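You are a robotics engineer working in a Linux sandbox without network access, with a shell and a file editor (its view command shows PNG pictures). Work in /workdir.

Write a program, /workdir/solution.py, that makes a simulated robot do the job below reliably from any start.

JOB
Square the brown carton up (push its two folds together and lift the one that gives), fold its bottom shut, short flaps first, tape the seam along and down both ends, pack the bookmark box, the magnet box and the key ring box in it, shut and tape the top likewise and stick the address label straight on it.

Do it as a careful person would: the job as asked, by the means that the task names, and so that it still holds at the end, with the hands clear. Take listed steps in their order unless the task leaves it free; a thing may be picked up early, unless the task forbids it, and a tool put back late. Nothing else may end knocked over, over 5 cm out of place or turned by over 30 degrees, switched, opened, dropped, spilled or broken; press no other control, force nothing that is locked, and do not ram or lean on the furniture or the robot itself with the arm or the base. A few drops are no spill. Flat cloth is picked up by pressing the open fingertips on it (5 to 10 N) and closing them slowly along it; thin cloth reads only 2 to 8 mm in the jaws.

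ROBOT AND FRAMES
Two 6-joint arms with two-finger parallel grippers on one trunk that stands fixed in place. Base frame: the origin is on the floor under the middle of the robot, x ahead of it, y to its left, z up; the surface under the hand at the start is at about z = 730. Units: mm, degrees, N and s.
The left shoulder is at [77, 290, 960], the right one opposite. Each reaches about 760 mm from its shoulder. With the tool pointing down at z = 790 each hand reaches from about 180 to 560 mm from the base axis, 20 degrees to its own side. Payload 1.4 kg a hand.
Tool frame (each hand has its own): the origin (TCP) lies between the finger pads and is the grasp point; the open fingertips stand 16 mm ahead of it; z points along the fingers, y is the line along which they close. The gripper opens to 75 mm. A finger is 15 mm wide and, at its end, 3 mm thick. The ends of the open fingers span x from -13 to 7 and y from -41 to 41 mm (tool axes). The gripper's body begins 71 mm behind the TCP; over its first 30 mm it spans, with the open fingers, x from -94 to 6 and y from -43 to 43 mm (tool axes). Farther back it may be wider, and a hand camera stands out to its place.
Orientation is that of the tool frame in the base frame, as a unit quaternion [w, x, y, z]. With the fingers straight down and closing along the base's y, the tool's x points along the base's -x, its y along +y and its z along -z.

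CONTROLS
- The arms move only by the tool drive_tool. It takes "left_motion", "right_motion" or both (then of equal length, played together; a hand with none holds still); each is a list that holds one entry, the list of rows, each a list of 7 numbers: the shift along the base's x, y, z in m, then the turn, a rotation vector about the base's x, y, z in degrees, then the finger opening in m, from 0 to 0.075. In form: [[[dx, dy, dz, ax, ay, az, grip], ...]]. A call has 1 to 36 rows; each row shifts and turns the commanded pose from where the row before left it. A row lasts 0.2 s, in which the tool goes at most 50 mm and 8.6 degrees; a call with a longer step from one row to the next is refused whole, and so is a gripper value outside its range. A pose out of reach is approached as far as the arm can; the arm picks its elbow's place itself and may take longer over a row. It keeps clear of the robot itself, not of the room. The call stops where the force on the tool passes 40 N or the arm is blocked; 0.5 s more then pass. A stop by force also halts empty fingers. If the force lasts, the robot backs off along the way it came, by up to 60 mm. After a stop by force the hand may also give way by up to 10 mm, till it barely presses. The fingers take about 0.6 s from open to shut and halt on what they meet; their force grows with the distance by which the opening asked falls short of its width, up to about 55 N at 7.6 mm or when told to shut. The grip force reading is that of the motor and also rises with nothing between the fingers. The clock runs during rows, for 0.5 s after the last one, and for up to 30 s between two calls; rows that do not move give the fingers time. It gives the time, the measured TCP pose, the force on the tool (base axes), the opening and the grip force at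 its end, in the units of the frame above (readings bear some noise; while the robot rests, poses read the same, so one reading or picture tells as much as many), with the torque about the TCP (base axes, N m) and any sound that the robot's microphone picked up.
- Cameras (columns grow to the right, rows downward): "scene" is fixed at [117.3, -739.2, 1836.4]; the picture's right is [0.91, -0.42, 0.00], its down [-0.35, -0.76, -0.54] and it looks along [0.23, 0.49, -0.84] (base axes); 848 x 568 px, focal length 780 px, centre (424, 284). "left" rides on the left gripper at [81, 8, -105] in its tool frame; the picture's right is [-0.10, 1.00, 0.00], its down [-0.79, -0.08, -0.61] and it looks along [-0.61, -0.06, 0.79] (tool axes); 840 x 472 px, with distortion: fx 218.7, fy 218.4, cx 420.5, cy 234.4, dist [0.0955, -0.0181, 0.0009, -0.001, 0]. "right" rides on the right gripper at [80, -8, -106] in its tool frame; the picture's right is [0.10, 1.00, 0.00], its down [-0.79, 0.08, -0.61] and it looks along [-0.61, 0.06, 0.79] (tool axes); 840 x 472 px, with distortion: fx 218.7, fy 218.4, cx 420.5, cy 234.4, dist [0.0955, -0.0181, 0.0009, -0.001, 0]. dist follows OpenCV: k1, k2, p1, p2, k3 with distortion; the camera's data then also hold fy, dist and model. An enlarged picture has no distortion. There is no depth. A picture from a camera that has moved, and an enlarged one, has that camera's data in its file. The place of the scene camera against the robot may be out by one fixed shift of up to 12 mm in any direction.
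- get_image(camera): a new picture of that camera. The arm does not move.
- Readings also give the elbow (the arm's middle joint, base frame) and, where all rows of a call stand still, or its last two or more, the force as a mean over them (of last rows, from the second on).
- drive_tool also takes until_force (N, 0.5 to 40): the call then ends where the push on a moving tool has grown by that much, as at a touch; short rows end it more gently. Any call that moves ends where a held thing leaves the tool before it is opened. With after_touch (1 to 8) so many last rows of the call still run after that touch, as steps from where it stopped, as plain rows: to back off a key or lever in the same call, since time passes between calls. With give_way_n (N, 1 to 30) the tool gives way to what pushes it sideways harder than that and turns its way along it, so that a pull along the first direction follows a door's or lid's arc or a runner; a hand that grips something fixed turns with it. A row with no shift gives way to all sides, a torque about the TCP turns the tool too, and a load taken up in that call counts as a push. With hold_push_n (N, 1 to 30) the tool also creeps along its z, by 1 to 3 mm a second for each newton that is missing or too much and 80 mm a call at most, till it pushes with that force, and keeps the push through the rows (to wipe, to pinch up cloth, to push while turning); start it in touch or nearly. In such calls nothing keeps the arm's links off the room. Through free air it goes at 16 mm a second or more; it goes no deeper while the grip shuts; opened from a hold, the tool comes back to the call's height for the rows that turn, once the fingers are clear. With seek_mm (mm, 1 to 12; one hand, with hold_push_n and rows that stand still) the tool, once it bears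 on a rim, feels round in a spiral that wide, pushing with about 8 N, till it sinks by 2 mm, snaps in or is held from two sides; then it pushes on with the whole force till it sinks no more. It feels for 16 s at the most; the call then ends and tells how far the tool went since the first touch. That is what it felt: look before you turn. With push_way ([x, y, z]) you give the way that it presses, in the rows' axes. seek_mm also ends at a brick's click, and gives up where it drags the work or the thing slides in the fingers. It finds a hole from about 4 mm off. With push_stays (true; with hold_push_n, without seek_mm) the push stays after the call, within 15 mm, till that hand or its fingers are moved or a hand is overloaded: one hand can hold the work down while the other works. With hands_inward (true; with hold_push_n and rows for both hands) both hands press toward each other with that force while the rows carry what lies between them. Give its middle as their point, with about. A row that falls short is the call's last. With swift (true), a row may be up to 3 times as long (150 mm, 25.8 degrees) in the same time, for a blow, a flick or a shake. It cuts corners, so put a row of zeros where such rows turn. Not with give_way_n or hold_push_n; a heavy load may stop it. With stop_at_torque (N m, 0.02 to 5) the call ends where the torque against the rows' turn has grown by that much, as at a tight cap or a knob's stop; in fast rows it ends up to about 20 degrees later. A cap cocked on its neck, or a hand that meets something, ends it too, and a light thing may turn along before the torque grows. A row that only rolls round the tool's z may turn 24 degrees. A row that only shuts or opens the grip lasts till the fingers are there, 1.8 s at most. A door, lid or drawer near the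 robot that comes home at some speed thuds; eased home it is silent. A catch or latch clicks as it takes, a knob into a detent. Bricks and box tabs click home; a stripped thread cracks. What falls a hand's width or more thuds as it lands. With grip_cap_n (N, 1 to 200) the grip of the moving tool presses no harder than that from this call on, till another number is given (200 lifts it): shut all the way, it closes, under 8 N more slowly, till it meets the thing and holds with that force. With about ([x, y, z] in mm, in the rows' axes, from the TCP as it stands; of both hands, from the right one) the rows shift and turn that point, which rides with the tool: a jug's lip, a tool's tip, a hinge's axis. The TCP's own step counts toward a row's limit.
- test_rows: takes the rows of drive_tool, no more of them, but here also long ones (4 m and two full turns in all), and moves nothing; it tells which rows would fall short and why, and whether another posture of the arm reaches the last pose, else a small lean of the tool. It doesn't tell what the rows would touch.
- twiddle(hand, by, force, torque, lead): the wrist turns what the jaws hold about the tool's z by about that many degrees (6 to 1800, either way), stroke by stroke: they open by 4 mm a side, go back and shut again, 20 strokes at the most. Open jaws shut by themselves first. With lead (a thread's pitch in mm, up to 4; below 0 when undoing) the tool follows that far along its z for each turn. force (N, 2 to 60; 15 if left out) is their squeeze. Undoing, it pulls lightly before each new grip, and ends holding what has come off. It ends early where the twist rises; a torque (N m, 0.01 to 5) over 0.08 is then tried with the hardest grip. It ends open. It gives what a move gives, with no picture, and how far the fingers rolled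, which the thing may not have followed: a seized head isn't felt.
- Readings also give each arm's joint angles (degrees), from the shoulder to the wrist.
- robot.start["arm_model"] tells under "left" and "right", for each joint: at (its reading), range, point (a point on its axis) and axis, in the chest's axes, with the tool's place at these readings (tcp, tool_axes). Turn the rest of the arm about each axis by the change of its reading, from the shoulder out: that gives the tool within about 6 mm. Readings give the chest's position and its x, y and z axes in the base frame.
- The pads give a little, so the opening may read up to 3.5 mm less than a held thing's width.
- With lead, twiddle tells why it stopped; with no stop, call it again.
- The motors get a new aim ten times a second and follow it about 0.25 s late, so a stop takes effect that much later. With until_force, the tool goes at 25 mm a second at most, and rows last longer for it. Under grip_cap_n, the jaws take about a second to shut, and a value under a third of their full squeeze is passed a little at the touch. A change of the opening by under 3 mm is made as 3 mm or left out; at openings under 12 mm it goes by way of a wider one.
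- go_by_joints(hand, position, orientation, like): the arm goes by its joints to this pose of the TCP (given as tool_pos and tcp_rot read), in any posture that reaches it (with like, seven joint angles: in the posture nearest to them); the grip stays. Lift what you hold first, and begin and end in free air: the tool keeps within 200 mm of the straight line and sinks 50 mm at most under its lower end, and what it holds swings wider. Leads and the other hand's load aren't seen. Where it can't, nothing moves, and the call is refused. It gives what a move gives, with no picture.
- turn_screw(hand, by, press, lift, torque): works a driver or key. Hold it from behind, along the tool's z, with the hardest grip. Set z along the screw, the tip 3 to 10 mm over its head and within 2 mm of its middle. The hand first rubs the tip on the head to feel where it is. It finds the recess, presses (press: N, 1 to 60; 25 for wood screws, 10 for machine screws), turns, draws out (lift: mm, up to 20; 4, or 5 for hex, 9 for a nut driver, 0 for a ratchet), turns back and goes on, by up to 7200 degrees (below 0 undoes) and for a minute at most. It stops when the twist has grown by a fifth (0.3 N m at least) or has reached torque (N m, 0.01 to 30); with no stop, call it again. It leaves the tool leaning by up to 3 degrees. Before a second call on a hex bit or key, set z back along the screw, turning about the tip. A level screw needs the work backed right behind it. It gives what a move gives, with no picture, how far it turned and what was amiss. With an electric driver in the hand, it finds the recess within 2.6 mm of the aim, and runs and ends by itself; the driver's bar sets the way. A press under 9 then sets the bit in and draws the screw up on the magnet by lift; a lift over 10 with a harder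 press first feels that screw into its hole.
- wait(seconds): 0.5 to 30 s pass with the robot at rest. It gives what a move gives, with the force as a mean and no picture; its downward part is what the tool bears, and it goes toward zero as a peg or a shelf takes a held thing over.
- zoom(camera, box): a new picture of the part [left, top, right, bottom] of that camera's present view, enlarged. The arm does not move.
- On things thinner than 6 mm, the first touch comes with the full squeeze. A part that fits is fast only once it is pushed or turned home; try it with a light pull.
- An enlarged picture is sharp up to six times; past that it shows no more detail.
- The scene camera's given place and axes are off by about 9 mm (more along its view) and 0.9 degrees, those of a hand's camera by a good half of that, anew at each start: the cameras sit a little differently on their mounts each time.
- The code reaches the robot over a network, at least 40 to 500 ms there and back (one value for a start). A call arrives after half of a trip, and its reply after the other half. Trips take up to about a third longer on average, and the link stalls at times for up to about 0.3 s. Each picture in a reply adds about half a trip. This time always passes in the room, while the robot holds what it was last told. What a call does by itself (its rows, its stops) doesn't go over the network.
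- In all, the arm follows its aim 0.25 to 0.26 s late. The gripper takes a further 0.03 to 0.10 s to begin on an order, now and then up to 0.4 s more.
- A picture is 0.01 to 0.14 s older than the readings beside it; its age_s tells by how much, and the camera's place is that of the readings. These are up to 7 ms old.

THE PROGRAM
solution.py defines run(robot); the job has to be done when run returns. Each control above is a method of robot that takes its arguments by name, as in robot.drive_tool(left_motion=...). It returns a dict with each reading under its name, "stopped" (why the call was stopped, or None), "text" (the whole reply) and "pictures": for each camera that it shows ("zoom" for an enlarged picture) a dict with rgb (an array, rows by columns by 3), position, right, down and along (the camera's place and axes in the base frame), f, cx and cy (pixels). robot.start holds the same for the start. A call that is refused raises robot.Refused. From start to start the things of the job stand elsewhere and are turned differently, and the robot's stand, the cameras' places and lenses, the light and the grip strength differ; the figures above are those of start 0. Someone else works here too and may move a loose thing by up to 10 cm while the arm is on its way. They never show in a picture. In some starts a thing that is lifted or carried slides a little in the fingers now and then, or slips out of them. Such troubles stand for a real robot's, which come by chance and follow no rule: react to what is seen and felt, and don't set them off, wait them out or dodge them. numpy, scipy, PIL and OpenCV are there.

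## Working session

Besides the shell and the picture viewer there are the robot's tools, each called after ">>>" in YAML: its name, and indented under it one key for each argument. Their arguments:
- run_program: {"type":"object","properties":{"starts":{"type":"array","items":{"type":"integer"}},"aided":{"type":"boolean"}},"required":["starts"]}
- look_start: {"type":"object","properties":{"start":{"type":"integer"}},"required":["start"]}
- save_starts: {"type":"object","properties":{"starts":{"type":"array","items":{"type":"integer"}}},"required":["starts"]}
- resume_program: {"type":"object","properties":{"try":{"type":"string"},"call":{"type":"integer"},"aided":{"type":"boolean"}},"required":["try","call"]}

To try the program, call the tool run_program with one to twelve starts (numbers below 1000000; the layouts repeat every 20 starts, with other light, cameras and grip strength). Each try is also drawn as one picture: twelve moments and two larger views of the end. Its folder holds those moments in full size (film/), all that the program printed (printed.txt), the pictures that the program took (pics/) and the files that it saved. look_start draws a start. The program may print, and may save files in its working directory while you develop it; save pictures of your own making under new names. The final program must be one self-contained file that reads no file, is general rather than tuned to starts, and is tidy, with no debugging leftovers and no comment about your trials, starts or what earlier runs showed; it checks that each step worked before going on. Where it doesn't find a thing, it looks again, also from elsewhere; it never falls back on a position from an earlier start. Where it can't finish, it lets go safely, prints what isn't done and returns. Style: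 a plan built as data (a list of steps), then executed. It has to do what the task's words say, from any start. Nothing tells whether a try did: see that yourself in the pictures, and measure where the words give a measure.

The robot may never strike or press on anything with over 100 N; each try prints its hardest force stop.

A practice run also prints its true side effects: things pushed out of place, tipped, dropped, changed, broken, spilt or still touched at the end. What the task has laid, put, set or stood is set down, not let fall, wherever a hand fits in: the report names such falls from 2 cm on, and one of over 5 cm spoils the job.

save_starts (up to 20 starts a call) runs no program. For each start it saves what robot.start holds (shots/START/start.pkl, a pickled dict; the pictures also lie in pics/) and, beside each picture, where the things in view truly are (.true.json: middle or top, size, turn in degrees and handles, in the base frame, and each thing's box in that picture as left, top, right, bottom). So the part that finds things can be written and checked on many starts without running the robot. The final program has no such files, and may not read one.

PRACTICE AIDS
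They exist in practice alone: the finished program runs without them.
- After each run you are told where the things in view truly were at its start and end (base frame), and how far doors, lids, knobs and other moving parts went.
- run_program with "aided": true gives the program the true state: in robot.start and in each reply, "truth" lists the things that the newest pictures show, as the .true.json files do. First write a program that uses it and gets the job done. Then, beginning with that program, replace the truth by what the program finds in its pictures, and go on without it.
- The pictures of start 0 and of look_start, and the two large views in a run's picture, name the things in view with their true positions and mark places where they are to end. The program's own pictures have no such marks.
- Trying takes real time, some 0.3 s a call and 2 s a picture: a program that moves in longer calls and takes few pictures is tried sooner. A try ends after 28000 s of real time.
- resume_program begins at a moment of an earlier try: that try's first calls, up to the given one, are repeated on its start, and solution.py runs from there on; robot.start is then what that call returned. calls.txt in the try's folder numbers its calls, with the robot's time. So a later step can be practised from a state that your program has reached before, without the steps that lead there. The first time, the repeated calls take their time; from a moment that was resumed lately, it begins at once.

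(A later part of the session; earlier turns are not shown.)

```bash
cd /workdir; cat fin/z_plan.py; cat dev/hook.py; cat dev/S
```

```text
# ---------------------------------------------------------------- the plan

Step = namedtuple("Step", "words action arguments", defaults=((),))
PLAN = [
    Step("find the things", survey),
    Step("set the boxes aside", clear_boxes),
    Step("lay the tape gun ready", ready_gun),
    Step("square the carton up", square_up),
    Step("stand it bottom up", stand_up),
    Step("set it square", set_square),
    Step("fold the bottom's short flaps", fold_shorts),
    Step("fold the bottom's long flaps", fold_longs),
    Step("tape the bottom", tape),
    Step("check the bottom's tape", check_tape),
    Step("set the carton sideways", set_sideways),
    Step("tip it over", tip_over),
    Step("stand it on its bottom", stand_on_bottom),
    *(Step(f"pack the {name}", pack, (name,)) for name in BOXES),
    Step("bring the carton before the robot", bring_before),
    Step("fold the top's short flaps", fold_shorts),
    Step("fold the top's long flaps", fold_longs),
    Step("tape the top", tape),
    Step("check the top's tape", check_tape),
    Step("stick the label on", stick_label),
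    Step("press it down", press_label),
    Step("check the label", check_label),
    Step("put the tape gun back", return_gun),
]
TRIES = 5


def back_off(job, hand):
    """Lets go of the carton and takes the hand away from it."""
    arm = job.rig[hand]
    here = arm.here().gripping(max(arm.gap(), min(arm.gap() + 25, 75.0) * (arm.read("finger_force") > 4)))
    outs = [here.back(back).moved((ahead, 0, 0)) for back, ahead in ((50, 0), (25, 0), (0, 0), (0, 15))]
    ways = [[here, out, out.up(up)] for out in outs for up in (50, 20, 0)]
    way = best(ways, lambda aims, floor: min(map(arm.freedom, aims[1:])), 0)[0]
    try:
        job.rig.move(*({hand: aim} for aim in way), speed=12, loose=True)
    except Trouble as trouble:
        print(f"Backing off: {trouble}.")


def free_hands(job, keep=()):
    """After a trouble: notes what has slipped out, sets down what has not, and looks for what fell."""
    rig = job.rig
    rig.take_reading(rig.robot.wait(seconds=1))
    for hand, load in list(job.loads.items()):
        if rig[hand].gap() < load.gap - 6:
            below = rig[hand].cargo.carried(rig[hand].here())
            job.leave(hand, load.origin.placed(below.centre, below.yaw))
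            job.lost[load.name] = hand
    for hand in HANDS:
        if hand not in job.loads and not (hand == LEFT and job.holding) and norm(rig[hand].aim.tcp - PARK[hand].tcp) > 20:
            back_off(job, hand)
    for hand in [hand for hand, load in job.loads.items() if load.name not in keep]:
        put_back(job, hand)
    for name, hand in list(job.lost.items()):
        job.find(name, hand, afresh=True)
        del job.lost[name]


def take_stock(job, trouble):
    """After a trouble: frees the hands, looks at the carton anew, and sees to a box or tape gun that has fallen badly."""
    free_hands(job, [LABEL])
    if job.gun_home is not None and not job.holding:
        job.find(CARTON, RIGHT, afresh=True)
    if isinstance(trouble, HemmedIn):
        slide_free(job, trouble.names)
    for name in [name for name in BOXES if name in job.things]:
        if job.things[name].propped(job.things["table"]) and not lies_in(job.carton, job.things[name]):
            lay_flat(job, name)
    if job.gun_home is not None and not job.labelled and not lies_ready(job):
        ready_gun(job)


def attempt(job, step):
    """Tries a step a few times, and tells whether it was done."""
    tries, last_trouble = TRIES, None
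    while tries > 0:
        try:
            if last_trouble:
                take_stock(job, last_trouble)
            last_trouble = None
            step.action(job, *step.arguments)
            return True
        except Moved as news:
            print(f"About to {step.words}: {news}.")
            tries, last_trouble = tries - 0.25, news if any(map(job.busy, HANDS)) else last_trouble
        except (Trouble, job.rig.robot.Refused) as trouble:
            print(f"Trying to {step.words}: {trouble}.")
            tries, last_trouble = tries - 1, trouble
    return False


def give_up(job):
    job.holding, job.lost = False, {}
    try:
        free_hands(job)
        job.park(*HANDS)
    except (Trouble, job.rig.robot.Refused) as trouble:
        print(f"Letting go: {trouble}.")


def run(robot):
    job = Job(robot)
    for number, step in enumerate(PLAN):
        if not attempt(job, step):
            give_up(job)
            print("Not done: " + "; ".join(step.words for step in PLAN[number:]) + ".")
            return
    print("The carton is packed, taped shut and labelled.")


# ======================= DEV HOOKS =======================
import pickle, time, base64, zlib, traceback, copy, builtins, sys, types
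np.set_printoptions(precision=1, suppress=True, linewidth=200)
_log = open('log.txt', 'w')
def log(*a): builtins.print(*a, file=_log, flush=True)
class Spy:
    def __init__(s, rb):
        s.rb, s.start, s.Refused, s.n, s.truth, s.r, s.pics = rb, rb.start, rb.Refused, 0, {}, rb.start, 0
        s.note(rb.start)
    def note(s, r):
        for t in r.get('truth', []): s.truth[t['name'].replace('brown carton ', '')] = t
    def __getattr__(s, name):
        def call(**k):
            r = getattr(s.rb, name)(**k); s.n += 1; s.note(r)
            if name in ('get_image', 'zoom'): s.pics += 1; return r
            s.r = r
            extra = [(l if 'out of reach' in l else l.split(';')[0][:110]) for l in r['text'].split('\n') if l and not l.startswith(('stops so far', 'left_', 'right_', 'time_s', 'chest', 'left joints', 'right joints'))]
            f = sys._getframe(1); names = []
            while f:
                if f.f_code.co_name not in ('send', '<lambda>', 'run', '<module>', 'follow') and 'solution' in f.f_code.co_filename: names.append(f'{f.f_code.co_name}:{f.f_lineno}' if f.f_code.co_name not in ('move', 'travel', 'grip', 'settle', 'feel_down') else f.f_code.co_name[0])
                f = f.f_back
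            hs = [h for h in HANDS if h + '_motion' in k]
            def true(h):
                q = vec(*r[h + '_joint angles'])[[0, 1, 3, 4, 5, 6]]; p, R = RIG[0][h].pose(q + RIG[0][h].model.error(q))
                if h == RIGHT and names[1:] and names[1].split(':')[0] in ('roll', 'climb'): c = RIG[0].things[CARTON]; return (p + R @ RIG[0][h].cargo.at(*GUN_ROLLER) - c.at(0, 0, 52.7)) @ c.rotation
                return p + R @ TIP
            def lag(h):
                if norm(r[h + '_contact_force']) < 7: return ''
                return ' d' + str(np.round(RIG[0][h].sent[0] + 1000 * np.sum(k[h + '_motion'][0], 0)[:3] - r[h + '_tool_pos']).astype(int).tolist())
            log(f'#{s.n}', '/'.join([n for n in names if len(n) > 1][:1] + [n for n in names if len(n) == 1][-1:]), *[f'{h[0].upper()}{true(h).round().astype(int).tolist()} F{np.round(r[h + "_contact_force"]).astype(int).tolist()} g{r[h + "_finger_gap"]:.0f}{lag(h)}'.replace(', ', ',') for h in hs], s.state(), *(['>>'] + extra if extra else []))
            return r
        return call
    def state(s):
        T = s.truth; f = lambda n: (f'{T[n]["now"]:.0f}' if n in T else '?')
        o = (f'c{np.round(s.carton()[0]).astype(int).tolist()}'.replace(', ', ',') + ' w' + f('left wall') if 'left wall' in T else '') + ''.join(' ' + e[0] + ':' + ','.join(f(f'{a} {e} flap') for a in ('left', 'right', 'front', 'back')) for e in ('bottom', 'top') if 'left wall' in T)
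        o = o.replace('-0,', '0,').replace('-0 ', '0 ')
        if o == getattr(s, 'last', None): return ''
        s.last = o; return o
    def carton(s):
        T = s.truth
        if 'right wall' in T: return ((vec(*T['left wall']['centre']) + T['right wall']['centre']) / 2,)
        return (vec(*T['left wall']['centre']),)
RIG = []; SPY = []; _views = open('views.pkl', 'wb')
_rig_init, _view_init = Rig.__init__, View.__init__
def _ri(self, robot): _rig_init(self, robot); RIG[:] = [self]
def _vi(self, rig, hand):
    _view_init(self, rig, hand); self.number = SPY[0].pics
    pickle.dump(dict({k: v for k, v in self.__dict__.items() if k not in ('rgb', 'free_range')}, truth=dict(SPY[0].truth), call=SPY[0].n), _views); _views.flush()
Rig.__init__, View.__init__ = _ri, _vi
class Pk(pickle.Pickler):
    def persistent_id(s, o):
        if isinstance(o, Spy): return 'robot'
        if isinstance(o, View): return 'view'
        if o is _Job: return 'class _Job'
        if isinstance(o, type) and globals().get(o.__name__) is o and o.__module__ not in ('builtins', 'numpy'): return 'class ' + o.__name__
class Un(pickle.Unpickler):
    def persistent_load(s, i): return SPY[0] if i == 'robot' else None if i == 'view' else globals()[i[6:]]
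def dump(o, name):
    with open(name, 'wb') as f: Pk(f).dump(o)
def undump(b):
    import io
    return Un(io.BytesIO(b)).load()
def upgrade(job):
    for k, v in dict(hold=None, labelled=False, fold_force=17, holding=False, sealed=False, loads={}, lost={}, last_seen=None, crease_rise=-2.0).items(): job.__dict__.setdefault(k, v)
    job.lost = dict(job.lost)
    return job
_sight = Job.sight_load
def _sl(self, hand, cameras, *more):
    arm = self.rig[hand]; a = arm.cargo; name = self.loads[hand].name
    if not globals().get('DRY'): dump(self, f'load{SPY[0].pics + len(cameras):03d}.pkl')
    try: _sight(self, hand, cameras, *more)
    finally:
        b = arm.cargo; p = GUN_ROLLER if name == GUN else vec(0, 0, 0); T = SPY[0].truth if SPY[0] else {}
        log(f'  load {name.split()[0]} p{SPY[0] and SPY[0].pics} shift{(b.at(*p) - a.at(*p)).round(1).tolist()} turn{turn_of(a.rotation.T @ b.rotation).round(1).tolist()}', truth_error(name, b.carried(arm.here()), T))
Job.sight_load = _sl
def spy(robot): SPY[:] = [Spy(robot)]; return SPY[0]
_accept = Job.accept
def truth_error(name, thing, T):
    try:
        if name == CARTON:
            W = np.array([T[n + ' wall']['centre'] for n in ('left', 'right', 'back') if n + ' wall' in T], float)
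            M = np.array([thing.at(*thing.wall(s)[0]) for s in SIDES]); E = M[cdist(W, M).argmin(1)] - W
            return f'err{E.mean(0).round().astype(int).tolist()}~{np.abs(E - E.mean(0)).max():.0f} sh{thing.shear:.0f} fl{np.round(thing.flaps).astype(int).tolist()}'
        t = T[{GUN: 'teal tape gun', FEEDER: 'address label', LABEL: 'address label'}.get(name, name)]
        return f'err{(thing.centre - t["centre"]).round().astype(int).tolist()} {wrap(thing.yaw - t["yaw"], 0, 90):.1f}'
    except Exception as e: return '?'
def _acc(self, name, fit, *a):
    ok = _accept(self, name, fit, *a); t = fit.thing
    log(f'  see {name.split()[0]} p{SPY[0].pics} m{fit.match:.2f}/{fit.seen} {t.centre.round().astype(int).tolist()} y{t.yaw:.0f} {truth_error(name, t, SPY[0].truth)}'.replace(', ', ','), '' if ok else 'REJECTED')
    if not globals().get('DRY'): dump(dict(name=name, fit=fit, things=self.things, pics=SPY[0].pics, models={h: self.rig[h].model for h in HANDS}), f'fit{SPY[0].pics:03d}.pkl') if SPY[0].pics > 25 or RESUME else None
    return ok
Job.accept = _acc
RESUME = globals().get('RESUME'); STOP = globals().get('STOP', 999); TRIES = globals().get('DEV_TRIES', TRIES)
def print(*a): log('PRINT', *a)
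_attempt, _run, _Job = attempt, run, Job
def attempt(job, step):
    if job.rig.heard: log('HEARD', *job.rig.heard); job.rig.heard.clear()
    k = [id(s) for s in PLAN].index(id(step)); first = RESUME[0] if RESUME else 0
    if k < first or k > STOP: return True
    t = time.process_time(); log(f'== {k} {step.words}')
    try: ok = _attempt(job, step)
    except Exception: log(traceback.format_exc()[-900:]); raise
    log(f'== {k} {"done" if ok else "FAILED"} call {SPY[0].n + (RESUME[2] if RESUME else 0)} cpu {time.process_time() - t:.0f}')
    if ok: dump(job, f'state{k + 1:02d}_{SPY[0].n + (RESUME[2] if RESUME else 0)}.pkl')
    return ok
def run(robot):
    global Job
    robot = spy(robot)
    if RESUME:
        job = undump(zlib.decompress(base64.b64decode(RESUME[1]))); RIG[:] = [job.rig]; Job = lambda robot: job; upgrade(job)
        if globals().get('PATCH'): PATCH(job)
    _run(robot)
#!/bin/bash
# S RUN : one-line summaries of all tries of a run number (and later ones)
for d in $(ls -d /workdir/runs/* | awk -F/ -v n=$1 '{split($4,a,"_"); if (a[1]+0>=n+0) print}'); do
echo "$(basename $d): last step $(grep -E '^== [0-9]+ (done|FAILED)' $d/log.txt | tail -1 | cut -d' ' -f2,3) cpu $(grep -E '^== .* cpu' $d/log.txt | awk '{s+=$NF} END {print s}') rej $(grep -c REJECTED $d/log.txt)"; grep -E "^PRINT (Trying|About|Back)|Error" $d/log.txt | cut -c7-170 | sed 's/^/    /'; done
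```

```bash
cd /workdir/runs; for d in 103_* 104_* 105_*; do echo "$d: $(grep -E 'see label' $d/log.txt | tail -1 | cut -d' ' -f7-9) | $(grep -E '^#[0-9]+ (reach_label|peel_label|fetch_label|take_label)/' $d/log.txt | cut -d' ' -f3-5 | tail -3 | tr '\n' '|')"; done; sed -n '/^class Feeder/,/^class /p;/^class Label/,/^class /p' ../fin/d_things.py | head -70
```

```text
103_start101: [523,85,805] y-18 err[7,-2,0] | 
103_start103: [550,80,805] y3 err[3,-3,0] | 
103_start109: [554,5,805] y3 err[-4,2,0] | 
103_start118: [548,-8,805] y24 err[-6,-1,0] | 
103_start84: [546,66,805] y13 err[-7,2,0] | 
103_start85: [427,96,805] y4 err[-4,3,0] | 
103_start86: [524,69,805] y-6 err[-5,3,0] | 
103_start88: [646,188,805] y-24 err[-4,-4,0] | 
104_start120: [672,123,805] y-22 err[-8,10,0] | 
104_start122: [679,72,805] y29 err[170,199,-28] | 
104_start127: [684,113,805] y-5 err[-10,-1,0] | 
104_start130: [571,121,805] y-0 err[-4,1,0] | 
104_start131: [670,71,805] y1 err[-5,1,0] | 
104_start132: [699,23,805] y-30 err[-9,6,0] | 
104_start133: [605,121,805] y4 err[-2,-3,0] | 
104_start134: [619,20,805] y0 err[-6,0,0] | 
105_start136: [582,67,805] y23 err[-10,0,0] | 
105_start137: [670,44,805] y36 err[-6,3,0] | 
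105_start139: [681,153,805] y23 err[-9,0,0] | 
105_start141: [506,89,805] y-18 err[-9,2,0] | 
105_start142: [664,43,805] y29 err[-7,-1,0] | 
105_start144: [553,64,805] y14 err[0,0,0] | 
105_start149: [551,6,805] y2 err[-7,3,0] | 
105_start155: [669,17,805] y-0 err[-6,-3,0] | 
class Label(Thing):
    def parts(self):
        return [block((0, 0, 0), np.eye(3), (*LABEL_HALF, 1))]

    def edges(self):
        return rectangle(0, 0, *LABEL_HALF, 0)


@dataclass(frozen=True)
class Feeder(Label):
class Feeder(Label):
    """The label feeder. Its origin is the middle of the label, which sticks out toward -x."""

    def parts(self):
        return [spanning((-30, -60, -75), (84, 60, -3)), spanning((-57, -38, -3), (-30, 38, 0))]


@dataclass(frozen=True)
class Box(Thing):
```

```bash
cd /workdir; sed -n 1,445p fin/b_rig.py | sed -n '/^class Rig/,$p'
```

```text
class Rig:
    """Moves the arms in true coordinates, round the things that stand in the room."""

    def __init__(self, robot):
        self.robot = robot
        self.arms = {hand: Arm(hand, robot.start) for hand in HANDS}
        self.things = {}
        self.heard = []
        self.random = np.random.default_rng(0)

    def __getitem__(self, hand):
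        return self.arms[hand]

    def solids(self, *without, extra=()):
        standing = [b for name, thing in self.things.items() if name not in without for b in thing.blocks()]
        return stacked(ROBOT_BODY + standing + list(extra))

    def take_reading(self, reply):
        for arm in self.arms.values():
            arm.reading = {name: value for name, value in reply.items() if name.startswith(arm.hand + "_")}
        self.heard += re.findall(r"[a-z]+", " ".join(re.findall(r"heard: (.*)", reply["text"])))

    # -- straight moves

    def send(self, tracks, **options):
        """Plays equally long lists of aims. Gives the reason for a stop, if any."""
        poses = {hand: [self[hand].sent] + [self[hand].command(aim) for aim in track] for hand, track in tracks.items()}
        count = len(next(iter(tracks.values())))
        plan = []
        for i in range(count):
            ends = {hand: (Aim(*poses[hand][i], 0), Aim(*poses[hand][i + 1], tracks[hand][i].grip)) for hand in tracks}
            parts = max(rows_between(a, b, 49, 8.5) for a, b in ends.values())
            plan += [(i, {hand: a.toward(b, (k + 1) / parts) for hand, (a, b) in ends.items()}) for k in range(parts)]
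        for first in range(0, len(plan), 36):
            batch = plan[first:first + 36]
            lines = {hand: [Aim(*self[hand].sent, 0)] + [row[hand] for _, row in batch] for hand in tracks}
            motions = {f"{hand}_motion": [[row_of(a, b) for a, b in zip(line, line[1:])]]
                       for hand, line in lines.items()}
            reply = self.robot.drive_tool(**motions, **options)
            self.take_reading(reply)
            stop = reply["stopped"] or next((line for line in reply["text"].splitlines() if "out of reach" in line), None)
            shorts = np.array(re.findall(r"\(row (\d+):.*?short by ([0-9.]+) mm and ([0-9.]+) degrees", reply["text"]), float)
            slight = not reply["stopped"] and len(shorts) and (shorts[:, 1:] <= SLIGHT).all()
            played = int(shorts[0, 0]) if slight else len(batch)
            reached = batch[played - 1][0]
            for hand, line in lines.items():
                self.book(self[hand], line[:played + 1], tracks[hand][reached], stop if not slight or f"{hand} hand" in stop else None)
                self[hand].aim = tracks[hand][reached] if slight else self[hand].aim
            if slight:
                return self.send({hand: track[reached + 1:] for hand, track in tracks.items()}, **options) if reached + 1 < count else None
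            if stop:
                for hand in set(HANDS) - set(tracks):
                    self[hand].sent = self[hand].read_pose()
                return stop
        return None

    def brace(self, hand):
        """A stop slackens the idle hand too: this takes its push or its load up again."""
        if any(self[hand].aim.push) or self[hand].cargo is not None:
            self.send({hand: [self[hand].aim]})

    @staticmethod
    def book(arm, line, aim, stop):
        """Notes where a call has left the commanded pose."""
        if not stop:
            arm.sent, arm.aim = (line[-1].tcp, line[-1].rotation), aim
            return
        arm.sent = arm.read_pose()
        if "on the row's line" in stop:
            spots = [a.toward(b, share) for a, b in zip(line, line[1:]) for share in np.linspace(0, 1, 11)]
            nearest = min(spots, key=lambda spot: norm(spot.tcp - arm.sent[0]))
            arm.sent = nearest.tcp, nearest.rotation
        short = re.match(rf"{arm.hand} hand out of reach.*\(row (\d+):.* short by ([0-9.]+) mm", stop)
        if short and norm(arm.sent[0] - line[int(short[1])].tcp) > float(short[2]) + 6:  # it leans on something
            last, before = line[int(short[1])], line[int(short[1]) - 1]
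            reached = last.toward(before, min(1, float(short[2]) / max(norm(last.tcp - before.tcp), 1)))
            arm.sent = reached.tcp, reached.rotation
        arm.aim = aim
        arm.aim = arm.here()

    def move(self, *steps, speed=25, turn=7, touch=None, loose=False, **options):
        """Goes straight through the steps, each a dict of aims by hand; speed and turn are per row.

        With touch (N) it ends at a touch and tells whether there was one. With loose, it goes on
        when something that lay between the fingers leaves them.
        """
        latest = {hand: self[hand].aim for step in steps for hand in step}
        tracks = {hand: [] for hand in latest}
        for step in steps:
            goal = {**latest, **step}
            count = max(rows_between(latest[hand], goal[hand], speed, turn) for hand in goal)
            for hand in goal:
                tracks[hand] += [latest[hand].toward(goal[hand], (i + 1) / count) for i in range(count)]
            latest = goal
        if touch:
            options["until_force"] = touch
        stop, idle = self.send(tracks, **options), set(HANDS) - set(tracks)
        while stop and loose and "left the tool" in stop:
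            for hand in idle:
                self.brace(hand)
            done = int(np.argmin(sum(cdist([self[hand].aim.tcp], [aim.tcp for aim in track])[0]
                                     for hand, track in tracks.items())))
            done = min(done + 1, len(next(iter(tracks.values()))) - 1)
            tracks = {hand: track[done:] for hand, track in tracks.items()}
            stop = self.send(tracks, **options)
        if stop and not (touch and "as much as was asked" in stop):
            raise Trouble(stop.split(";")[0])
        for hand in idle if stop else ():
            self.brace(hand)
        return bool(stop)

    def grip(self, hands, opening, force=200):
        """Opens or shuts the fingers where they are."""
        step = {hand: self[hand].aim.gripping(opening) for hand in hands}
        self.move(step, loose=True, grip_cap_n=force)

    def settle(self, *hands):
        """Makes up for friction in the joints, until the hands are at their aims."""
        for _ in range(2):
            off = [hand for hand in hands if rows_between(self[hand].here(), self[hand].aim, 1.2, 0.7) > 1]
            if not off:
                return
            for hand in off:
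                self[hand].correct(0.85)
            self.move({hand: self[hand].aim for hand in off})

    def feel_down(self, hand, depth, force=4):
        """Lowers the hand to a touch and gives the aim there."""
        if not self.move({hand: self[hand].aim.up(-depth)}, speed=4, touch=force):
            raise Trouble(f"the {hand} hand found nothing under it")
        return self[hand].aim

    # -- moves through free air

    def clearance(self, hand, q, grip, solids, other):
        own = self[hand].bulk(q, grip)
        return min(self[hand].room(q, grip, own, solids), apart(own, other) - ARMS_APART)

    def ease(self, moments, without=(), floor=-math.inf):
        """The least margin over some moments, in mm to anything; a degree to a joint's limit counts as 3.

        A moment is a dict of aims by hand. Under "at" it may have a thing that the fingertips work on:
        to that and to the table, the fingers may come the nearer the nearer their tips are. Under
        "cargo" it may have what the hands hold, by hand.
        """
        least, solved = math.inf, []
        for moment in moments:
            joints = {}
            for hand in moment.keys() & HANDS:
                joints[hand], margin = self[hand].solve(moment[hand])
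                least = min(least, 3 * margin if margin > 0 else margin - 200)
                if least <= floor or joints[hand] is None:
                    return least
            solved.append((moment, joints))
        solids, table = self.solids("table", *without), self.things["table"].blocks()
        for moment, joints in solved:
            worked, bulks = stacked(table + (moment["at"].blocks() if "at" in moment else [])), []
            for hand, q in joints.items():
                aim, cargo = moment[hand], moment.get("cargo", {}).get(hand)
                own = balls(hand, self[hand].model.links(q), aim.grip, cargo)
                depth = np.linalg.norm(((own[:, :3] - aim.tcp) @ aim.rotation - TIP)[:, ::2], axis=1)
                depth[TOOL_BALLS:len(own) - ARM_BALLS] = 0
                close = (gaps(own[:, :3], worked).min(0) - own[:, 3]) * np.maximum(1, 90 / np.maximum(depth, 1))
                give = self[hand].give(q, aim) if any(aim.push) else 0.0
                least = min(least, close[depth > 26].min(), self[hand].room(q, aim.grip, own, solids, give))
                bulks.append(balls(hand, self[hand].model.links(q + give), aim.grip, cargo) if any(aim.push) else own)
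            for a, b in itertools.permutations(bulks, 2):
                least = min(least, apart(a, b), apart(a[-ARM_BALLS:], b) - ARMS_APART)
            if least <= floor:
                break
        return least

    def route(self, hand, goal, solids, other, distance, room=28.0):
        """Joint angles of a way that keeps clear of everything and ends at that distance from the other arm, or None."""
        arm = self[hand]
        low, high = LIMITS.T + arm.model.offsets + [[1], [-1]]
        first, (last, margin) = np.clip(arm.joints(), low, high), arm.solve(goal)
        grip = max(goal.grip, arm.gap())
        if margin < -1 or apart(arm.bulk(last, grip), other) < distance:
            return None
        ends = [(q, self.clearance(hand, q, grip, solids, other) - 3) for q in (first, last)]
        ahead = min(100, outreach(first) - 20, outreach(last) - 20)

        def free(a, b):
            count = math.ceil(span(a, b) / 18)
            for i in self.random.permutation(count):
                q = a + (b - a) * (i + 1) / count
                needed = min(room, *(least + 0.08 * span(q, end) for end, least in ends))
                if outreach(q) < ahead or self.clearance(hand, q, grip, solids, other) < needed:
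                    return False
            return True

        def sample(spread):
            q = first + (last - first) * self.random.random() + spread * (self.random.normal(size=6) * 20 - (0, 12, 0, 0, 0, 0))
            return np.clip(q, np.maximum(low, (-95, -60, 25, -88, 2, -118)), np.minimum(high, (100, 90, 165, 88, 178, 118)))

        return connect(first, last, free, sample)

    def travel(self, goals, without=(), speed=42):
        """Takes the hands to their goals through free air, one after the other."""
        solids = self.solids(*without)
        for order in itertools.permutations(goals):
            bulks, routes = {hand: self[hand].bulk() for hand in HANDS}, {}
            for hand in order:
                routes[hand] = self.route(hand, goals[hand], solids, bulks[OTHER[hand]], 0 if hand == order[-1] else 45)
                if routes[hand] is None:
                    break
                bulks[hand] = self[hand].bulk(routes[hand][-1], goals[hand].grip)
            else:
                for hand, route in routes.items():
                    self.follow(hand, route, goals[hand], speed)
                return
        raise Blocked(f"no free way for the {' and '.join(goals)} hand")

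    def follow(self, hand, route, goal, speed):
        arm, track = self[hand], []
        for a, b in zip(route, route[1:]):
            spots = [Aim(*arm.pose(a + (b - a) * share), goal.grip) for share in np.linspace(0, 1, 9)]
            count = math.ceil(sum(max(norm(u.tcp - v.tcp) / speed, norm(turn_of(u.rotation @ v.rotation.T)) * 5.4 / speed)
                                  for u, v in zip(spots, spots[1:])) + 1e-6)
            track += [Aim(*arm.pose(a + (b - a) * (i + 1) / count), goal.grip) for i in range(count)]
            track.append(track[-1])
        track[-1] = goal
        arm.trim = np.zeros(6)
        shutting = len(track) // 2 * (goal.grip < arm.gap() - 25)  # the robot checks a call with the fingers as they are
        for part in filter(None, (track[:shutting], track[shutting:])):
            stop = self.send({hand: part})
            if stop:
                raise (Blocked if "the other arm" in stop else Trouble)(stop.split(";")[0])
        if arm.cargo is None and rows_between(Aim(*arm.sent, 0), Aim(*arm.read_pose(), 0), 3, 1.5) > 1:
            arm.sent = arm.read_pose()
            self.move({hand: goal})


def rows_between(a, b, speed, turn):
    angle = norm(turn_of(b.rotation @ a.rotation.T))
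    return max(1, math.ceil(max(norm(b.tcp - a.tcp) / speed, angle / turn) - 1e-6))


def row_of(a, b):
    return [*((b.tcp - a.tcp) / 1000).tolist(), *turn_of(b.rotation @ a.rotation.T).tolist(), float(b.grip) / 1000]


def span(a, b):
    """Roughly how far an arm sweeps between two sets of joint angles (mm)."""
    return norm((a - b) * REACH_PER_DEGREE)


def connect(first, last, free, sample, tries=500):
    """Grows a tree of free moves from each end until they meet, then cuts the corners."""
    if free(first, last):
        return [first, last]
    trees = [[first]], [[last]]

    def nearest(tree, q):
        return min(tree, key=lambda branch: span(branch[-1], q))

    for attempt in range(tries):
        side, q = attempt % 2, sample(min(2.0, 0.4 + attempt / 100))
        branch = nearest(trees[side], q)
        q = branch[-1] + (q - branch[-1]) * min(1, (120 if attempt % 4 > 1 else 400) / max(span(q, branch[-1]), 1))
        if not free(branch[-1], q):
            continue
        trees[side].append(branch + [q])
        rest = nearest(trees[1 - side], q)
        if free(q, rest[-1]):
            way = branch + [q] + rest[::-1]
            way, short, i = way[::-1] if side else way, [first], 0
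            while i < len(way) - 1:
                i = next(j for j in range(len(way) - 1, i, -1) if j == i + 1 or free(way[i], way[j]))
                short.append(way[i])
            return short
    return None
```

```bash
cd /workdir/runs; for d in 104_start122 105_*; do echo "$d: $(grep -E 'see label' $d/log.txt | tail -3 | awk '{print $5,$7}' | tr '\n' ' ') | $(grep -E '^#[0-9]+ [a-z]+_label' $d/log.txt | grep -B2 -m1 -E '/g L' | cut -d' ' -f3-4 | tr '\n' '|')"; done; sed -n '/def approach/,/^    def [a-z_]*(self.*$/p' ../fin/f_job.py; grep -n "def find_feeder" -A22 ../fin/e_find.py
```

```text
104_start122: [640,45,805] err[131,172,-28] [684,70,805] err[175,197,-28] [679,72,805] err[170,199,-28]  | L[633,10,802] F[-2,0,2]|L[634,11,802] F[-2,-3,0]|L[638,5,817] F[0,0,1]|
105_start136: [595,67,805] err[3,0,0] [590,68,805] err[-2,1,0] [582,67,805] err[-10,0,0]  | L[542,44,807] F[0,0,0]|L[542,46,804] F[0,0,1]|L[544,45,815] F[-1,0,2]|
105_start137: [663,43,805] err[-13,2,0] [675,43,805] err[-1,2,0] [670,44,805] err[-6,3,0]  | L[635,24,806] F[-2,2,2]|L[635,24,803] F[-2,2,1]|L[637,24,813] F[-3,-1,4]|
105_start139: [694,153,805] err[4,0,0] [687,157,805] err[-3,4,0] [681,153,805] err[-9,0,0]  | L[647,132,806] F[-2,0,1]|L[645,131,804] F[1,0,0]|L[648,130,813] F[-3,-1,3]|
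105_start141: [522,86,805] err[7,-1,0] [512,88,805] err[-3,1,0] [506,89,805] err[-9,2,0]  | L[460,98,805] F[-1,0,-1]|L[460,98,805] F[0,-1,0]|L[461,98,813] F[-3,2,4]|
105_start142: [655,39,805] err[-16,-5,0] [669,42,805] err[-2,-2,0] [664,43,805] err[-7,-1,0]  | L[627,27,807] F[-3,1,1]|L[627,28,804] F[0,0,0]|L[630,28,812] F[-3,0,3]|
105_start144: [548,65,805] err[-5,1,0] [552,66,805] err[-1,2,0] [553,64,805] err[0,0,0]  | L[513,60,805] F[-1,0,0]|L[512,58,803] F[-1,0,0]|L[517,59,816] F[0,0,-1]|
105_start149: [557,6,805] err[-1,3,0] [556,5,805] err[-2,2,0] [551,6,805] err[-7,3,0]  | L[504,-1,805] F[0,0,1]|L[504,-1,805] F[-1,0,-2]|L[505,-3,814] F[-2,0,2]|
105_start155: [673,15,805] err[-2,-5,0] [673,18,805] err[-2,-2,0] [669,17,805] err[-6,-3,0]  | L[629,12,805] F[-1,0,0]|L[627,12,804] F[1,0,0]|L[631,10,814] F[-2,0,4]|
    def approach(self, name, goals, free=(), leeway=18):
        """Brings the hands up to a thing and makes sure that it still lies there."""
        goals = {hand: goals[hand] for hand in HANDS if hand in goals}
        before = self.things[name]
        try:
            self.rig.travel(goals)
        except Blocked:
            self.park(*(hand for hand in HANDS if hand in goals or not self.busy(hand)))
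            self.rig.travel(goals)
        if not self.glance(name, goals, free):
            self.find(name, next(iter(goals)), free)
            if displacement(before, self.things[name]) < leeway:
                self.rig.travel(goals)
        if displacement(before, self.things[name]) >= leeway:
            raise Moved(f"the {name} has moved")


CALIBRATION_JOINTS = {
    LEFT: ((43, 43, 50, 55, 123, 38), (29, 35, 70, 34, 52, -52), (19, 31, 102, -16, 20, -9),
           (50, 19, 155, -75, 110, 84), (39, 35, 62, 70, 82, -76), (-57, 13, 134, 72, 27, 3),
           (20, 39, 60, 75, 67, 58), (94, 1, 152, -72, 158, -85), (15, -73, 146, 35, 65, 62)),
    RIGHT: ((36, 42, 71, 76, 156, 94), (-35, 14, 153, -53, 30, 42), (-21, 35, 83, 66, 47, 43),
            (36, 39, 75, 78, 122, -21), (-18, 7, 115, 14, 38, -100), (32, 4, 155, -73, 121, 33),
            (57, 6, 151, -42, 158, -110), (37, 48, 45, 58, 111, 38), (32, -54, 165, -9, 123, 44))}
# Eyes and targets: a first round over the table, and a second for what that missed.
SURVEYS = ({LEFT: (((290, 230, 1090), (340, 170, 730)), ((420, 120, 1100), (580, 80, 760)), ((300, 60, 1090), (330, -30, 730))),
            RIGHT: (((300, -200, 1100), (360, -170, 730)), ((420, -300, 1100), (560, -250, 740)),
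                    ((380, -500, 1090), (520, -560, 750)), ((260, -480, 1090), (300, -570, 730)))},
           {LEFT: (((260, 60, 1060), (220, 90, 730)), ((400, 280, 1080), (560, 120, 760)), ((380, -20, 1100), (480, -60, 730))),
            RIGHT: (((260, -330, 1080), (260, -280, 730)), ((380, -120, 1100), (500, -40, 730)), ((330, -640, 1060), (440, -620, 750)))})
LEVEL_SPREAD = vec(0.5, 0.5, 6)  # of the frame's roll, pitch and height


def look_round(job, sights, hand):
    views = [job.view_from(hand, vec(*eye), vec(*target)) for eye, target in sights[hand]]
    job.park(hand)
    return views


def reframe(job, views, tilt, shift):
    """Tilts and shifts the frame in which the arms are reckoned. The things stay at their heights."""
    def anew(point):
        return TABLE_Z * UP + tilt @ (point - TABLE_Z * UP) + shift

    for hand, arm in job.rig.arms.items():
        arm.model = replace(arm.model, shift=anew(SHOULDER[hand] + arm.model.shift) - SHOULDER[hand], tilt=tilt @ arm.model.tilt)
        arm.aim = arm.here()
    for name, thing in job.things.items():
        job.things[name] = thing.placed(anew(thing.centre), thing.yaw)
    for view in views:
        view.place(job.rig)


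def level(job, views, names):
    """Levels the frame on the named things, which all stand on the table."""
    rows, rises = [], []
    for name in names:
        thing = job.things[name]
        seen = refine(thing, views, job.screens(name), ("x", "y", "z", "yaw")).thing
        job.things[name] = thing.placed(seen.centre, seen.yaw)
        rows.append(vec(*np.radians([seen.centre[1], -seen.centre[0]]), 1) * LEVEL_SPREAD)
        rises.append(seen.centre[2] - thing.centre[2])
    rows, weights = np.array(rows), np.ones(len(rows))
    for _ in range(10):
        values = np.linalg.solve(rows.T * weights @ rows + np.eye(3), rows.T * weights @ rises)
        weights = 1 / (1 + ((rises - rows @ values) / 2) ** 2)
    roll, pitch, rise = values * LEVEL_SPREAD
    reframe(job, views, spin((-roll, -pitch, 0)), -rise * UP)


def survey(job):
    """Calibrates the arms on the table and the leaflet, and finds all things of the job."""
    rig, views, overview = job.rig, [], []
    job.park(*HANDS)
    for hand in HANDS:
        for joints in CALIBRATION_JOINTS[hand]:
            rig.travel({hand: Aim(*forward(hand, vec(*joints)), 75.0)})
            views.append(View(rig, hand))
        overview += look_round(job, SURVEYS[0], hand)
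    views += overview
    leaflet, match, _ = find_leaflet(views[::2], calibrate(rig, views))
    if match < GOOD_MATCH:
        raise Trouble("the leaflet can't be made out")
    job.things["leaflet"], job.tints = replace(leaflet, centre=at_height(leaflet.centre, TABLE_Z)), table_tints(views)
    level(job, views, ["leaflet"])
    names = missing = [FEEDER, *BOXES, GUN, CARTON]
    for sights in (*SURVEYS[1:], None):
        missing = [name for name in missing if not job.accept(name, job.search(name, overview))]
        if missing and sights is None:
            raise Trouble(f"the {' and the '.join(missing)} can't be found")
        if missing:
            overview += [view for hand in HANDS for view in look_round(job, sights, hand)]
    level(job, views, ["leaflet", *names])
    plate = locate(Plate(vec(0, 0, 0), np.eye(3)), views, [], {"x": 21}, ["z"])
    reframe(job, views, np.eye(3), vec(-plate.thing.centre[0] * (plate.match > GOOD_MATCH), 0, 0))
    table = find_table(views, job.screens("table"))
    if table.match < GOOD_MATCH:
        raise Trouble("the table's edges can't be made out")
    job.things["table"] = table.thing
    del job.things["unknown"]
238:def find_feeder(views, tints, others, near=None):
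239-    shapes = [(rectangle(25, 0, 59, 60, 0), -1.5), (rectangle(0, 0, *LABEL_HALF, 0), 1)]
240-    cover, place, yaw = spot(views, tints, TABLE_Z + 75, white_on_dark, shapes, range(-80, 81, 5), near)
241-    feeder = Feeder(place, rz(yaw))
242-    return locate(feeder, views, others, NEARBY) if cover > 0.2 else Fit(feeder, 0, 0)
243-
244-
245-def find_leaflet(views, face):
246-    """Fits the leaflet's outline, starting from points on its face."""
247-    middle = np.median(face, 0)
248-    normal = np.linalg.svd(face - face.mean(0), full_matrices=False)[2][2]
249-    rotation = rz(wrap(heading(normal), 0, 180))
250-    foot = middle - rotation @ ry(30)[:, 2] * (middle[2] - TABLE_Z) / cos_sin(30)[0]
251-    options = [Leaflet(foot + rotation @ (0, shift, 0), rotation) for shift in range(-140, 141, 8)]
252-    fits = [refine(leaflet, views, ROBOT_BODY, (), (4,)) for leaflet in options]
253-    return refine(max(fits, key=lambda fit: fit.match).thing, views, ROBOT_BODY, ("x", "y", "z", "yaw"))
254-
255-
256-def find_table(views, others):
257-    return locate(Table(vec(200, 270, TABLE_Z), np.eye(3)), views, others, {"x": 160, "y": 140}, ["yaw"])
258-
259-
260-def likely_shapes(carton):
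```

```bash
cd /workdir/dev; cat sf.py | head -30; python3 sf.py 105_start144:131 105_start139:$(grep 'see label' ../runs/105_start139/log.txt | tail -1 | awk '{print substr($3,2)}')
```

```text
"""sf.py RUN:PIC[:N] ... : a fit's edge samples over its last N views; green = borne out"""
from off import *
ims=[]
for a in sys.argv[1:]:
    r,p,*n=a.split(':'); p=int(p); d=obj(r,f'fit{p:03d}'); t=d['fit'].thing
    others=ROBOT_BODY+[b for k,o in d['things'].items() if k not in (d['name'],'table','unknown') for b in o.blocks()]
    for v in shots(r,range(p-int((n or [1])[0])+1,p+1)):
        P,T=edge_points(t,edge_samples(t,6)); px,nm,sc=in_picture(v,P,T); use=v.shows(P,px)&(sc>.15)&~hidden(v.centre,P,t.screens()+others)
        im=v.rgb.copy()
        if use.any():
            for q,s in zip(px[use],edge_offsets(v,px[use],nm[use],2)[1]): cv2.circle(im,tuple(np.round(q).astype(int).tolist()),1,(0,255,0) if s>.33 else (255,0,0),-1)
        cv2.putText(im,f'{a} {v.hand} {d["fit"].match:.2f}',(3,14),0,.5,(255,255,255)); ims.append(im)
save(tile(ims,2))
```

View /workdir/w/a.png

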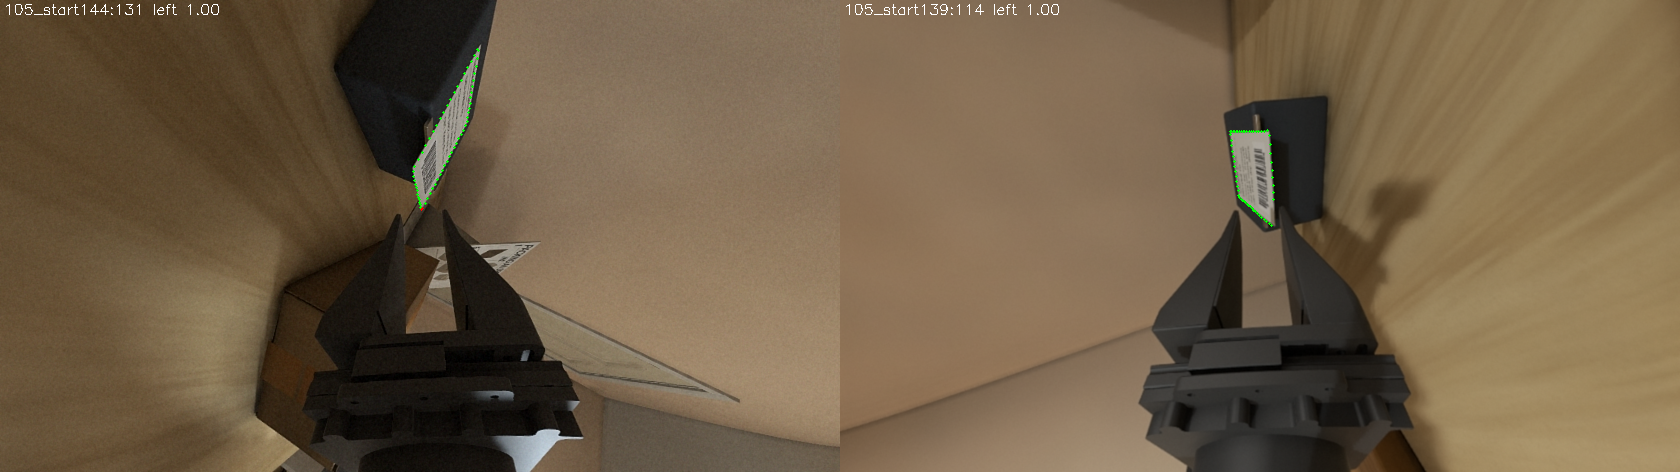

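```bash
cd /workdir/dev; cat off.py; sed -n '/^def refine/,/^def spot/p' ../fin/e_find.py | head -110; sed -n '/def glance/,/def approach/p' ../fin/f_job.py; sed -n '/def accept/,/def search/p' ../fin/f_job.py | head -50
```

```text
"""offline access to the final modules and to recorded runs"""
import sys,os,glob,types,json,pickle
os.makedirs('/tmp/off',exist_ok=True); os.chdir('/tmp/off')
_src=''.join(open(f).read() for f in sorted(glob.glob('/workdir/fin/[a-z]_*.py')))+open('/workdir/dev/hook.py').read()
mod=types.ModuleType('solution'); sys.modules['solution']=mod; exec(compile(_src,'/tmp/off/solution.py','exec'),mod.__dict__); open('/tmp/off/solution.py','w').write(_src)
globals().update({k:v for k,v in mod.__dict__.items() if not k.startswith('__')})
mod.Fixed=namedtuple('Fixed','solids'); mod.SPY[:]=[None]; mod._log=sys.stdout
def rundir(r): return sorted(glob.glob(f'/workdir/runs/{r}' if '_' in r else f'/workdir/runs/{r}*'))[0] if r else sorted(glob.glob('/workdir/runs/*'),key=os.path.getmtime)[-1]
def obj(r,name): return undump(open(glob.glob(f'{rundir(r)}/{name}*')[0],'rb').read())
def metas(r):
    f=open(rundir(r)+'/views.pkl','rb'); o=[]
    while True:
        try: o.append(pickle.load(f))
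        except EOFError: return o
def views_of(r,rig=None,pick=None):
    fs=[f for f in sorted(glob.glob(rundir(r)+'/pics/*.png'),key=lambda f:int(os.path.basename(f).split('_')[0])) if not os.path.basename(f).startswith('000')]
    M=metas(r); o=[]; fs=fs[len(fs)-M[-1]['number']:] if len(fs)>M[-1]['number'] and False else fs
    for k,m in enumerate(M):
        if pick is not None and k not in pick and k-len(M) not in pick: continue
        v=View.__new__(View); v.__dict__.update(m); v.file=fs[m['number']-1]; assert v.hand in v.file,(v.file,v.hand); v.rgb=cv2.imread(v.file)[...,::-1].copy()
        if rig: v.place(rig)
        o.append(v)
    return o
def save(im,n='a'): cv2.imwrite(f'/workdir/w/{n}.png',np.ascontiguousarray(im[...,::-1]))
def tile(ims,cols):
    ims=list(ims)+[np.zeros_like(ims[0])]*(-len(ims)%cols); return np.vstack([np.hstack(ims[i:i+cols]) for i in range(0,len(ims),cols)])
def true_things(s):
    T={}
    for f in glob.glob(f'/workdir/shots/{s%20}/pics/*.true.json'):
        for t in json.load(open(f))['things']: T[t['name']]=t
    return T

def shots(run,pics):
    """the views with these picture numbers, placed"""
    job=undump(open(sorted(glob.glob(rundir(run)+'/state*'))[0],'rb').read())
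    return views_of(run,job.rig,[k for k,m in enumerate(metas(run)) if m['number'] in pics])
def drawn(v,things,col=(255,0,0),im=None):
    im=v.rgb.copy() if im is None else im
    for t in things:
        for a,b in t.edges():
            P=np.linspace(t.at(*a),t.at(*b),8); px=v.pixels(P)
            if (((P-v.centre)@v.rotation)[:,2]>5).all(): cv2.polylines(im,[np.round(px*8).astype('i4')],False,col,1,cv2.LINE_AA,3)
    return im
def refine(thing, views, others, names, reaches=(7, 6, 5, 4, 3, 3, 2.5, 2, 2)):
    """Draws the thing's edges onto those in the views, by varying the named values."""
    match = seen = 0
    for reach in reaches:
        samples = edge_samples(thing)
        points, tangents = edge_points(thing, samples)
        moved = [edge_points(thing.varied(name, 0.1), samples)[0] for name in names]
        screens, rows, found = thing.screens() + others, [], []
        for view in views:
            pixels, normals, scale = in_picture(view, points, tangents)
            use = view.shows(points, pixels) & (scale > 0.15) & ~hidden(view.centre, points, screens)
            if use.any():
                slopes = [((view.pixels(p[use]) - pixels[use]) * normals[use]).sum(1) / 0.1 for p in moved]
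                rows.append(np.reshape(slopes, (len(names), use.sum())).T)
                found.append(edge_offsets(view, pixels[use], normals[use], reach))
        if not rows:
            return Fit(thing, 0, 0)
        rows, (offset, strength) = np.vstack(rows), np.hstack(found)
        change = np.zeros(len(names))
        for _ in range(4):
            weight = strength ** 2 / (1 + ((offset - rows @ change) / (0.4 * reach)) ** 2)
            change = np.linalg.solve(rows.T @ (rows * weight[:, None]) + 0.05 * np.eye(len(names)), rows.T @ (weight * offset))
        for name, amount in zip(names, change):
            thing = thing.varied(name, amount)
        match, seen = float(np.mean(np.minimum(strength / 0.45, 1) ** 2)), len(offset) * thing.spacing
    return Fit(thing, match, seen)


def worth(fit):
    return (fit.match - 0.3) * fit.seen if fit.seen else -math.inf


def locate(thing, views, others, spans, free=()):
    """The best fit of a thing within the spans; the values named in free are only refined."""
    names = list(dict.fromkeys([*spans, *free]))
    fits = [refine(rough, views, others, names) for rough in rough_fits(thing, views, others, spans)]
    return max(fits, key=worth)


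def colours_from_above(views, sheet):
    """Each view's colours on a level sheet, and where it looks down on that steeply enough."""
    points = sheet_points(sheet)
    for view in views:
        colours, valid = view.sample(view.colours(), points)
        valid &= unit(view.centre - points)[..., 2] > 0.5
        valid &= ~hidden(view.centre, points.reshape(-1, 3), ROBOT_BODY).reshape(valid.shape)
        yield view, colours, valid


def table_tints(views):
    """For each camera: how it renders the colour of the table."""
    sheet, tints = from_above(TABLE_Z, 10, 520, 310, 150, -650), {}
    for hand in HANDS:
        colours = np.vstack([c[valid] for view, c, valid in colours_from_above(views, sheet) if view.hand == hand])
        tints[hand] = np.median(colours[colours[:, 0] > np.median(colours[:, 0])], 0)
    return tints


def coloured(hue):
    """A test for one colour, given as its difference from the table's."""
    def likeness(colours):
        return np.clip(2 - 2.5 * np.linalg.norm(colours[..., 1:] - hue, axis=-1) / norm(hue), 0, 1)
    return likeness


def white_on_dark(colours):
    return np.clip(colours[..., 0] + 0.6, -0.7, 0.7) * coloured(vec(-0.14, -0.26))(colours)


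def spot(views, tints, z, likeness, shapes, yaws, near=None, step=3):
    def glance(self, name, hands, free=(), spans=None):
        """Looks at a thing from where the hands are. Tells whether it was seen near its last place."""
        views = [View(self.rig, hand) for hand in hands]
        fit = self.locate(name, views, spans, free)
        if fit.match < 0.8:
            wider = self.locate(name, views, {**(spans or {}), "x": 28, "y": 28, "yaw": 12}, free)
            fit = wider if wider.match > fit.match + 0.12 else fit
        return self.accept(name, fit, -0.06 if name == CARTON and displacement(self.carton, fit.thing) < 9 else 0.02)

    def approach(self, name, goals, free=(), leeway=18):
    def accept(self, name, fit, doubt=0.0):
        """Notes a fit if it is good, and tells whether it was."""
        good = fit.match > GOOD_MATCH + doubt and fit.seen > 250
        if good:
            self.things[name] = fit.thing.facing(self.things[name].yaw) if name in BOXES and name in self.things else fit.thing
            self.last_seen = fit.thing if name == CARTON else self.last_seen
        return good

    def busy(self, hand):
        return hand in self.loads or self.rig[hand].cargo is not None or any(self.rig[hand].aim.push)

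    def find(self, name, hand, free=(), spans=None, afresh=False):
        """Goes and looks at a thing, or at what is most like it, from more and more places until it is found."""
        if not self.busy(OTHER[hand]):
            self.park(OTHER[hand])
        views, centre = [], self.things[name].centre

        def sights():
            for turn, out, height, short in ((0, 170, 300, 0), (-50, 200, 280, 0), (50, 200, 280, 50), (0, 100, 350, 80)):
                away = unit(at_height(SHOULDER[hand] - centre, 0))
                yield centre + out * rz(turn) @ away + height * UP, centre - short * away
            yield from SURVEYS[0][hand]

        doubts = (1 if name in self.lost else 0.14, 0.08, 0.04)  # one view can't tell how a fallen thing lies
        for (eye, target), doubt in itertools.zip_longest(sights(), doubts, fillvalue=0):
            views.append(self.view_from(hand, vec(*eye), vec(*target)))
            if not afresh and self.accept(name, self.locate(name, views, spans, free), doubt):
                return
            fit = self.search(name, views)
            if self.accept(name, fit, doubt):
                return
            centre = fit.thing.centre if fit.seen else centre
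        raise Trouble(f"the {name} can't be found")

    def glance(self, name, hands, free=(), spans=None):
        """Looks at a thing from where the hands are. Tells whether it was seen near its last place."""
        views = [View(self.rig, hand) for hand in hands]
        fit = self.locate(name, views, spans, free)
        if fit.match < 0.8:
            wider = self.locate(name, views, {**(spans or {}), "x": 28, "y": 28, "yaw": 12}, free)
            fit = wider if wider.match > fit.match + 0.12 else fit
        return self.accept(name, fit, -0.06 if name == CARTON and displacement(self.carton, fit.thing) < 9 else 0.02)

    def approach(self, name, goals, free=(), leeway=18):
        """Brings the hands up to a thing and makes sure that it still lies there."""
        goals = {hand: goals[hand] for hand in HANDS if hand in goals}
        before = self.things[name]
        try:
            self.rig.travel(goals)
        except Blocked:
```

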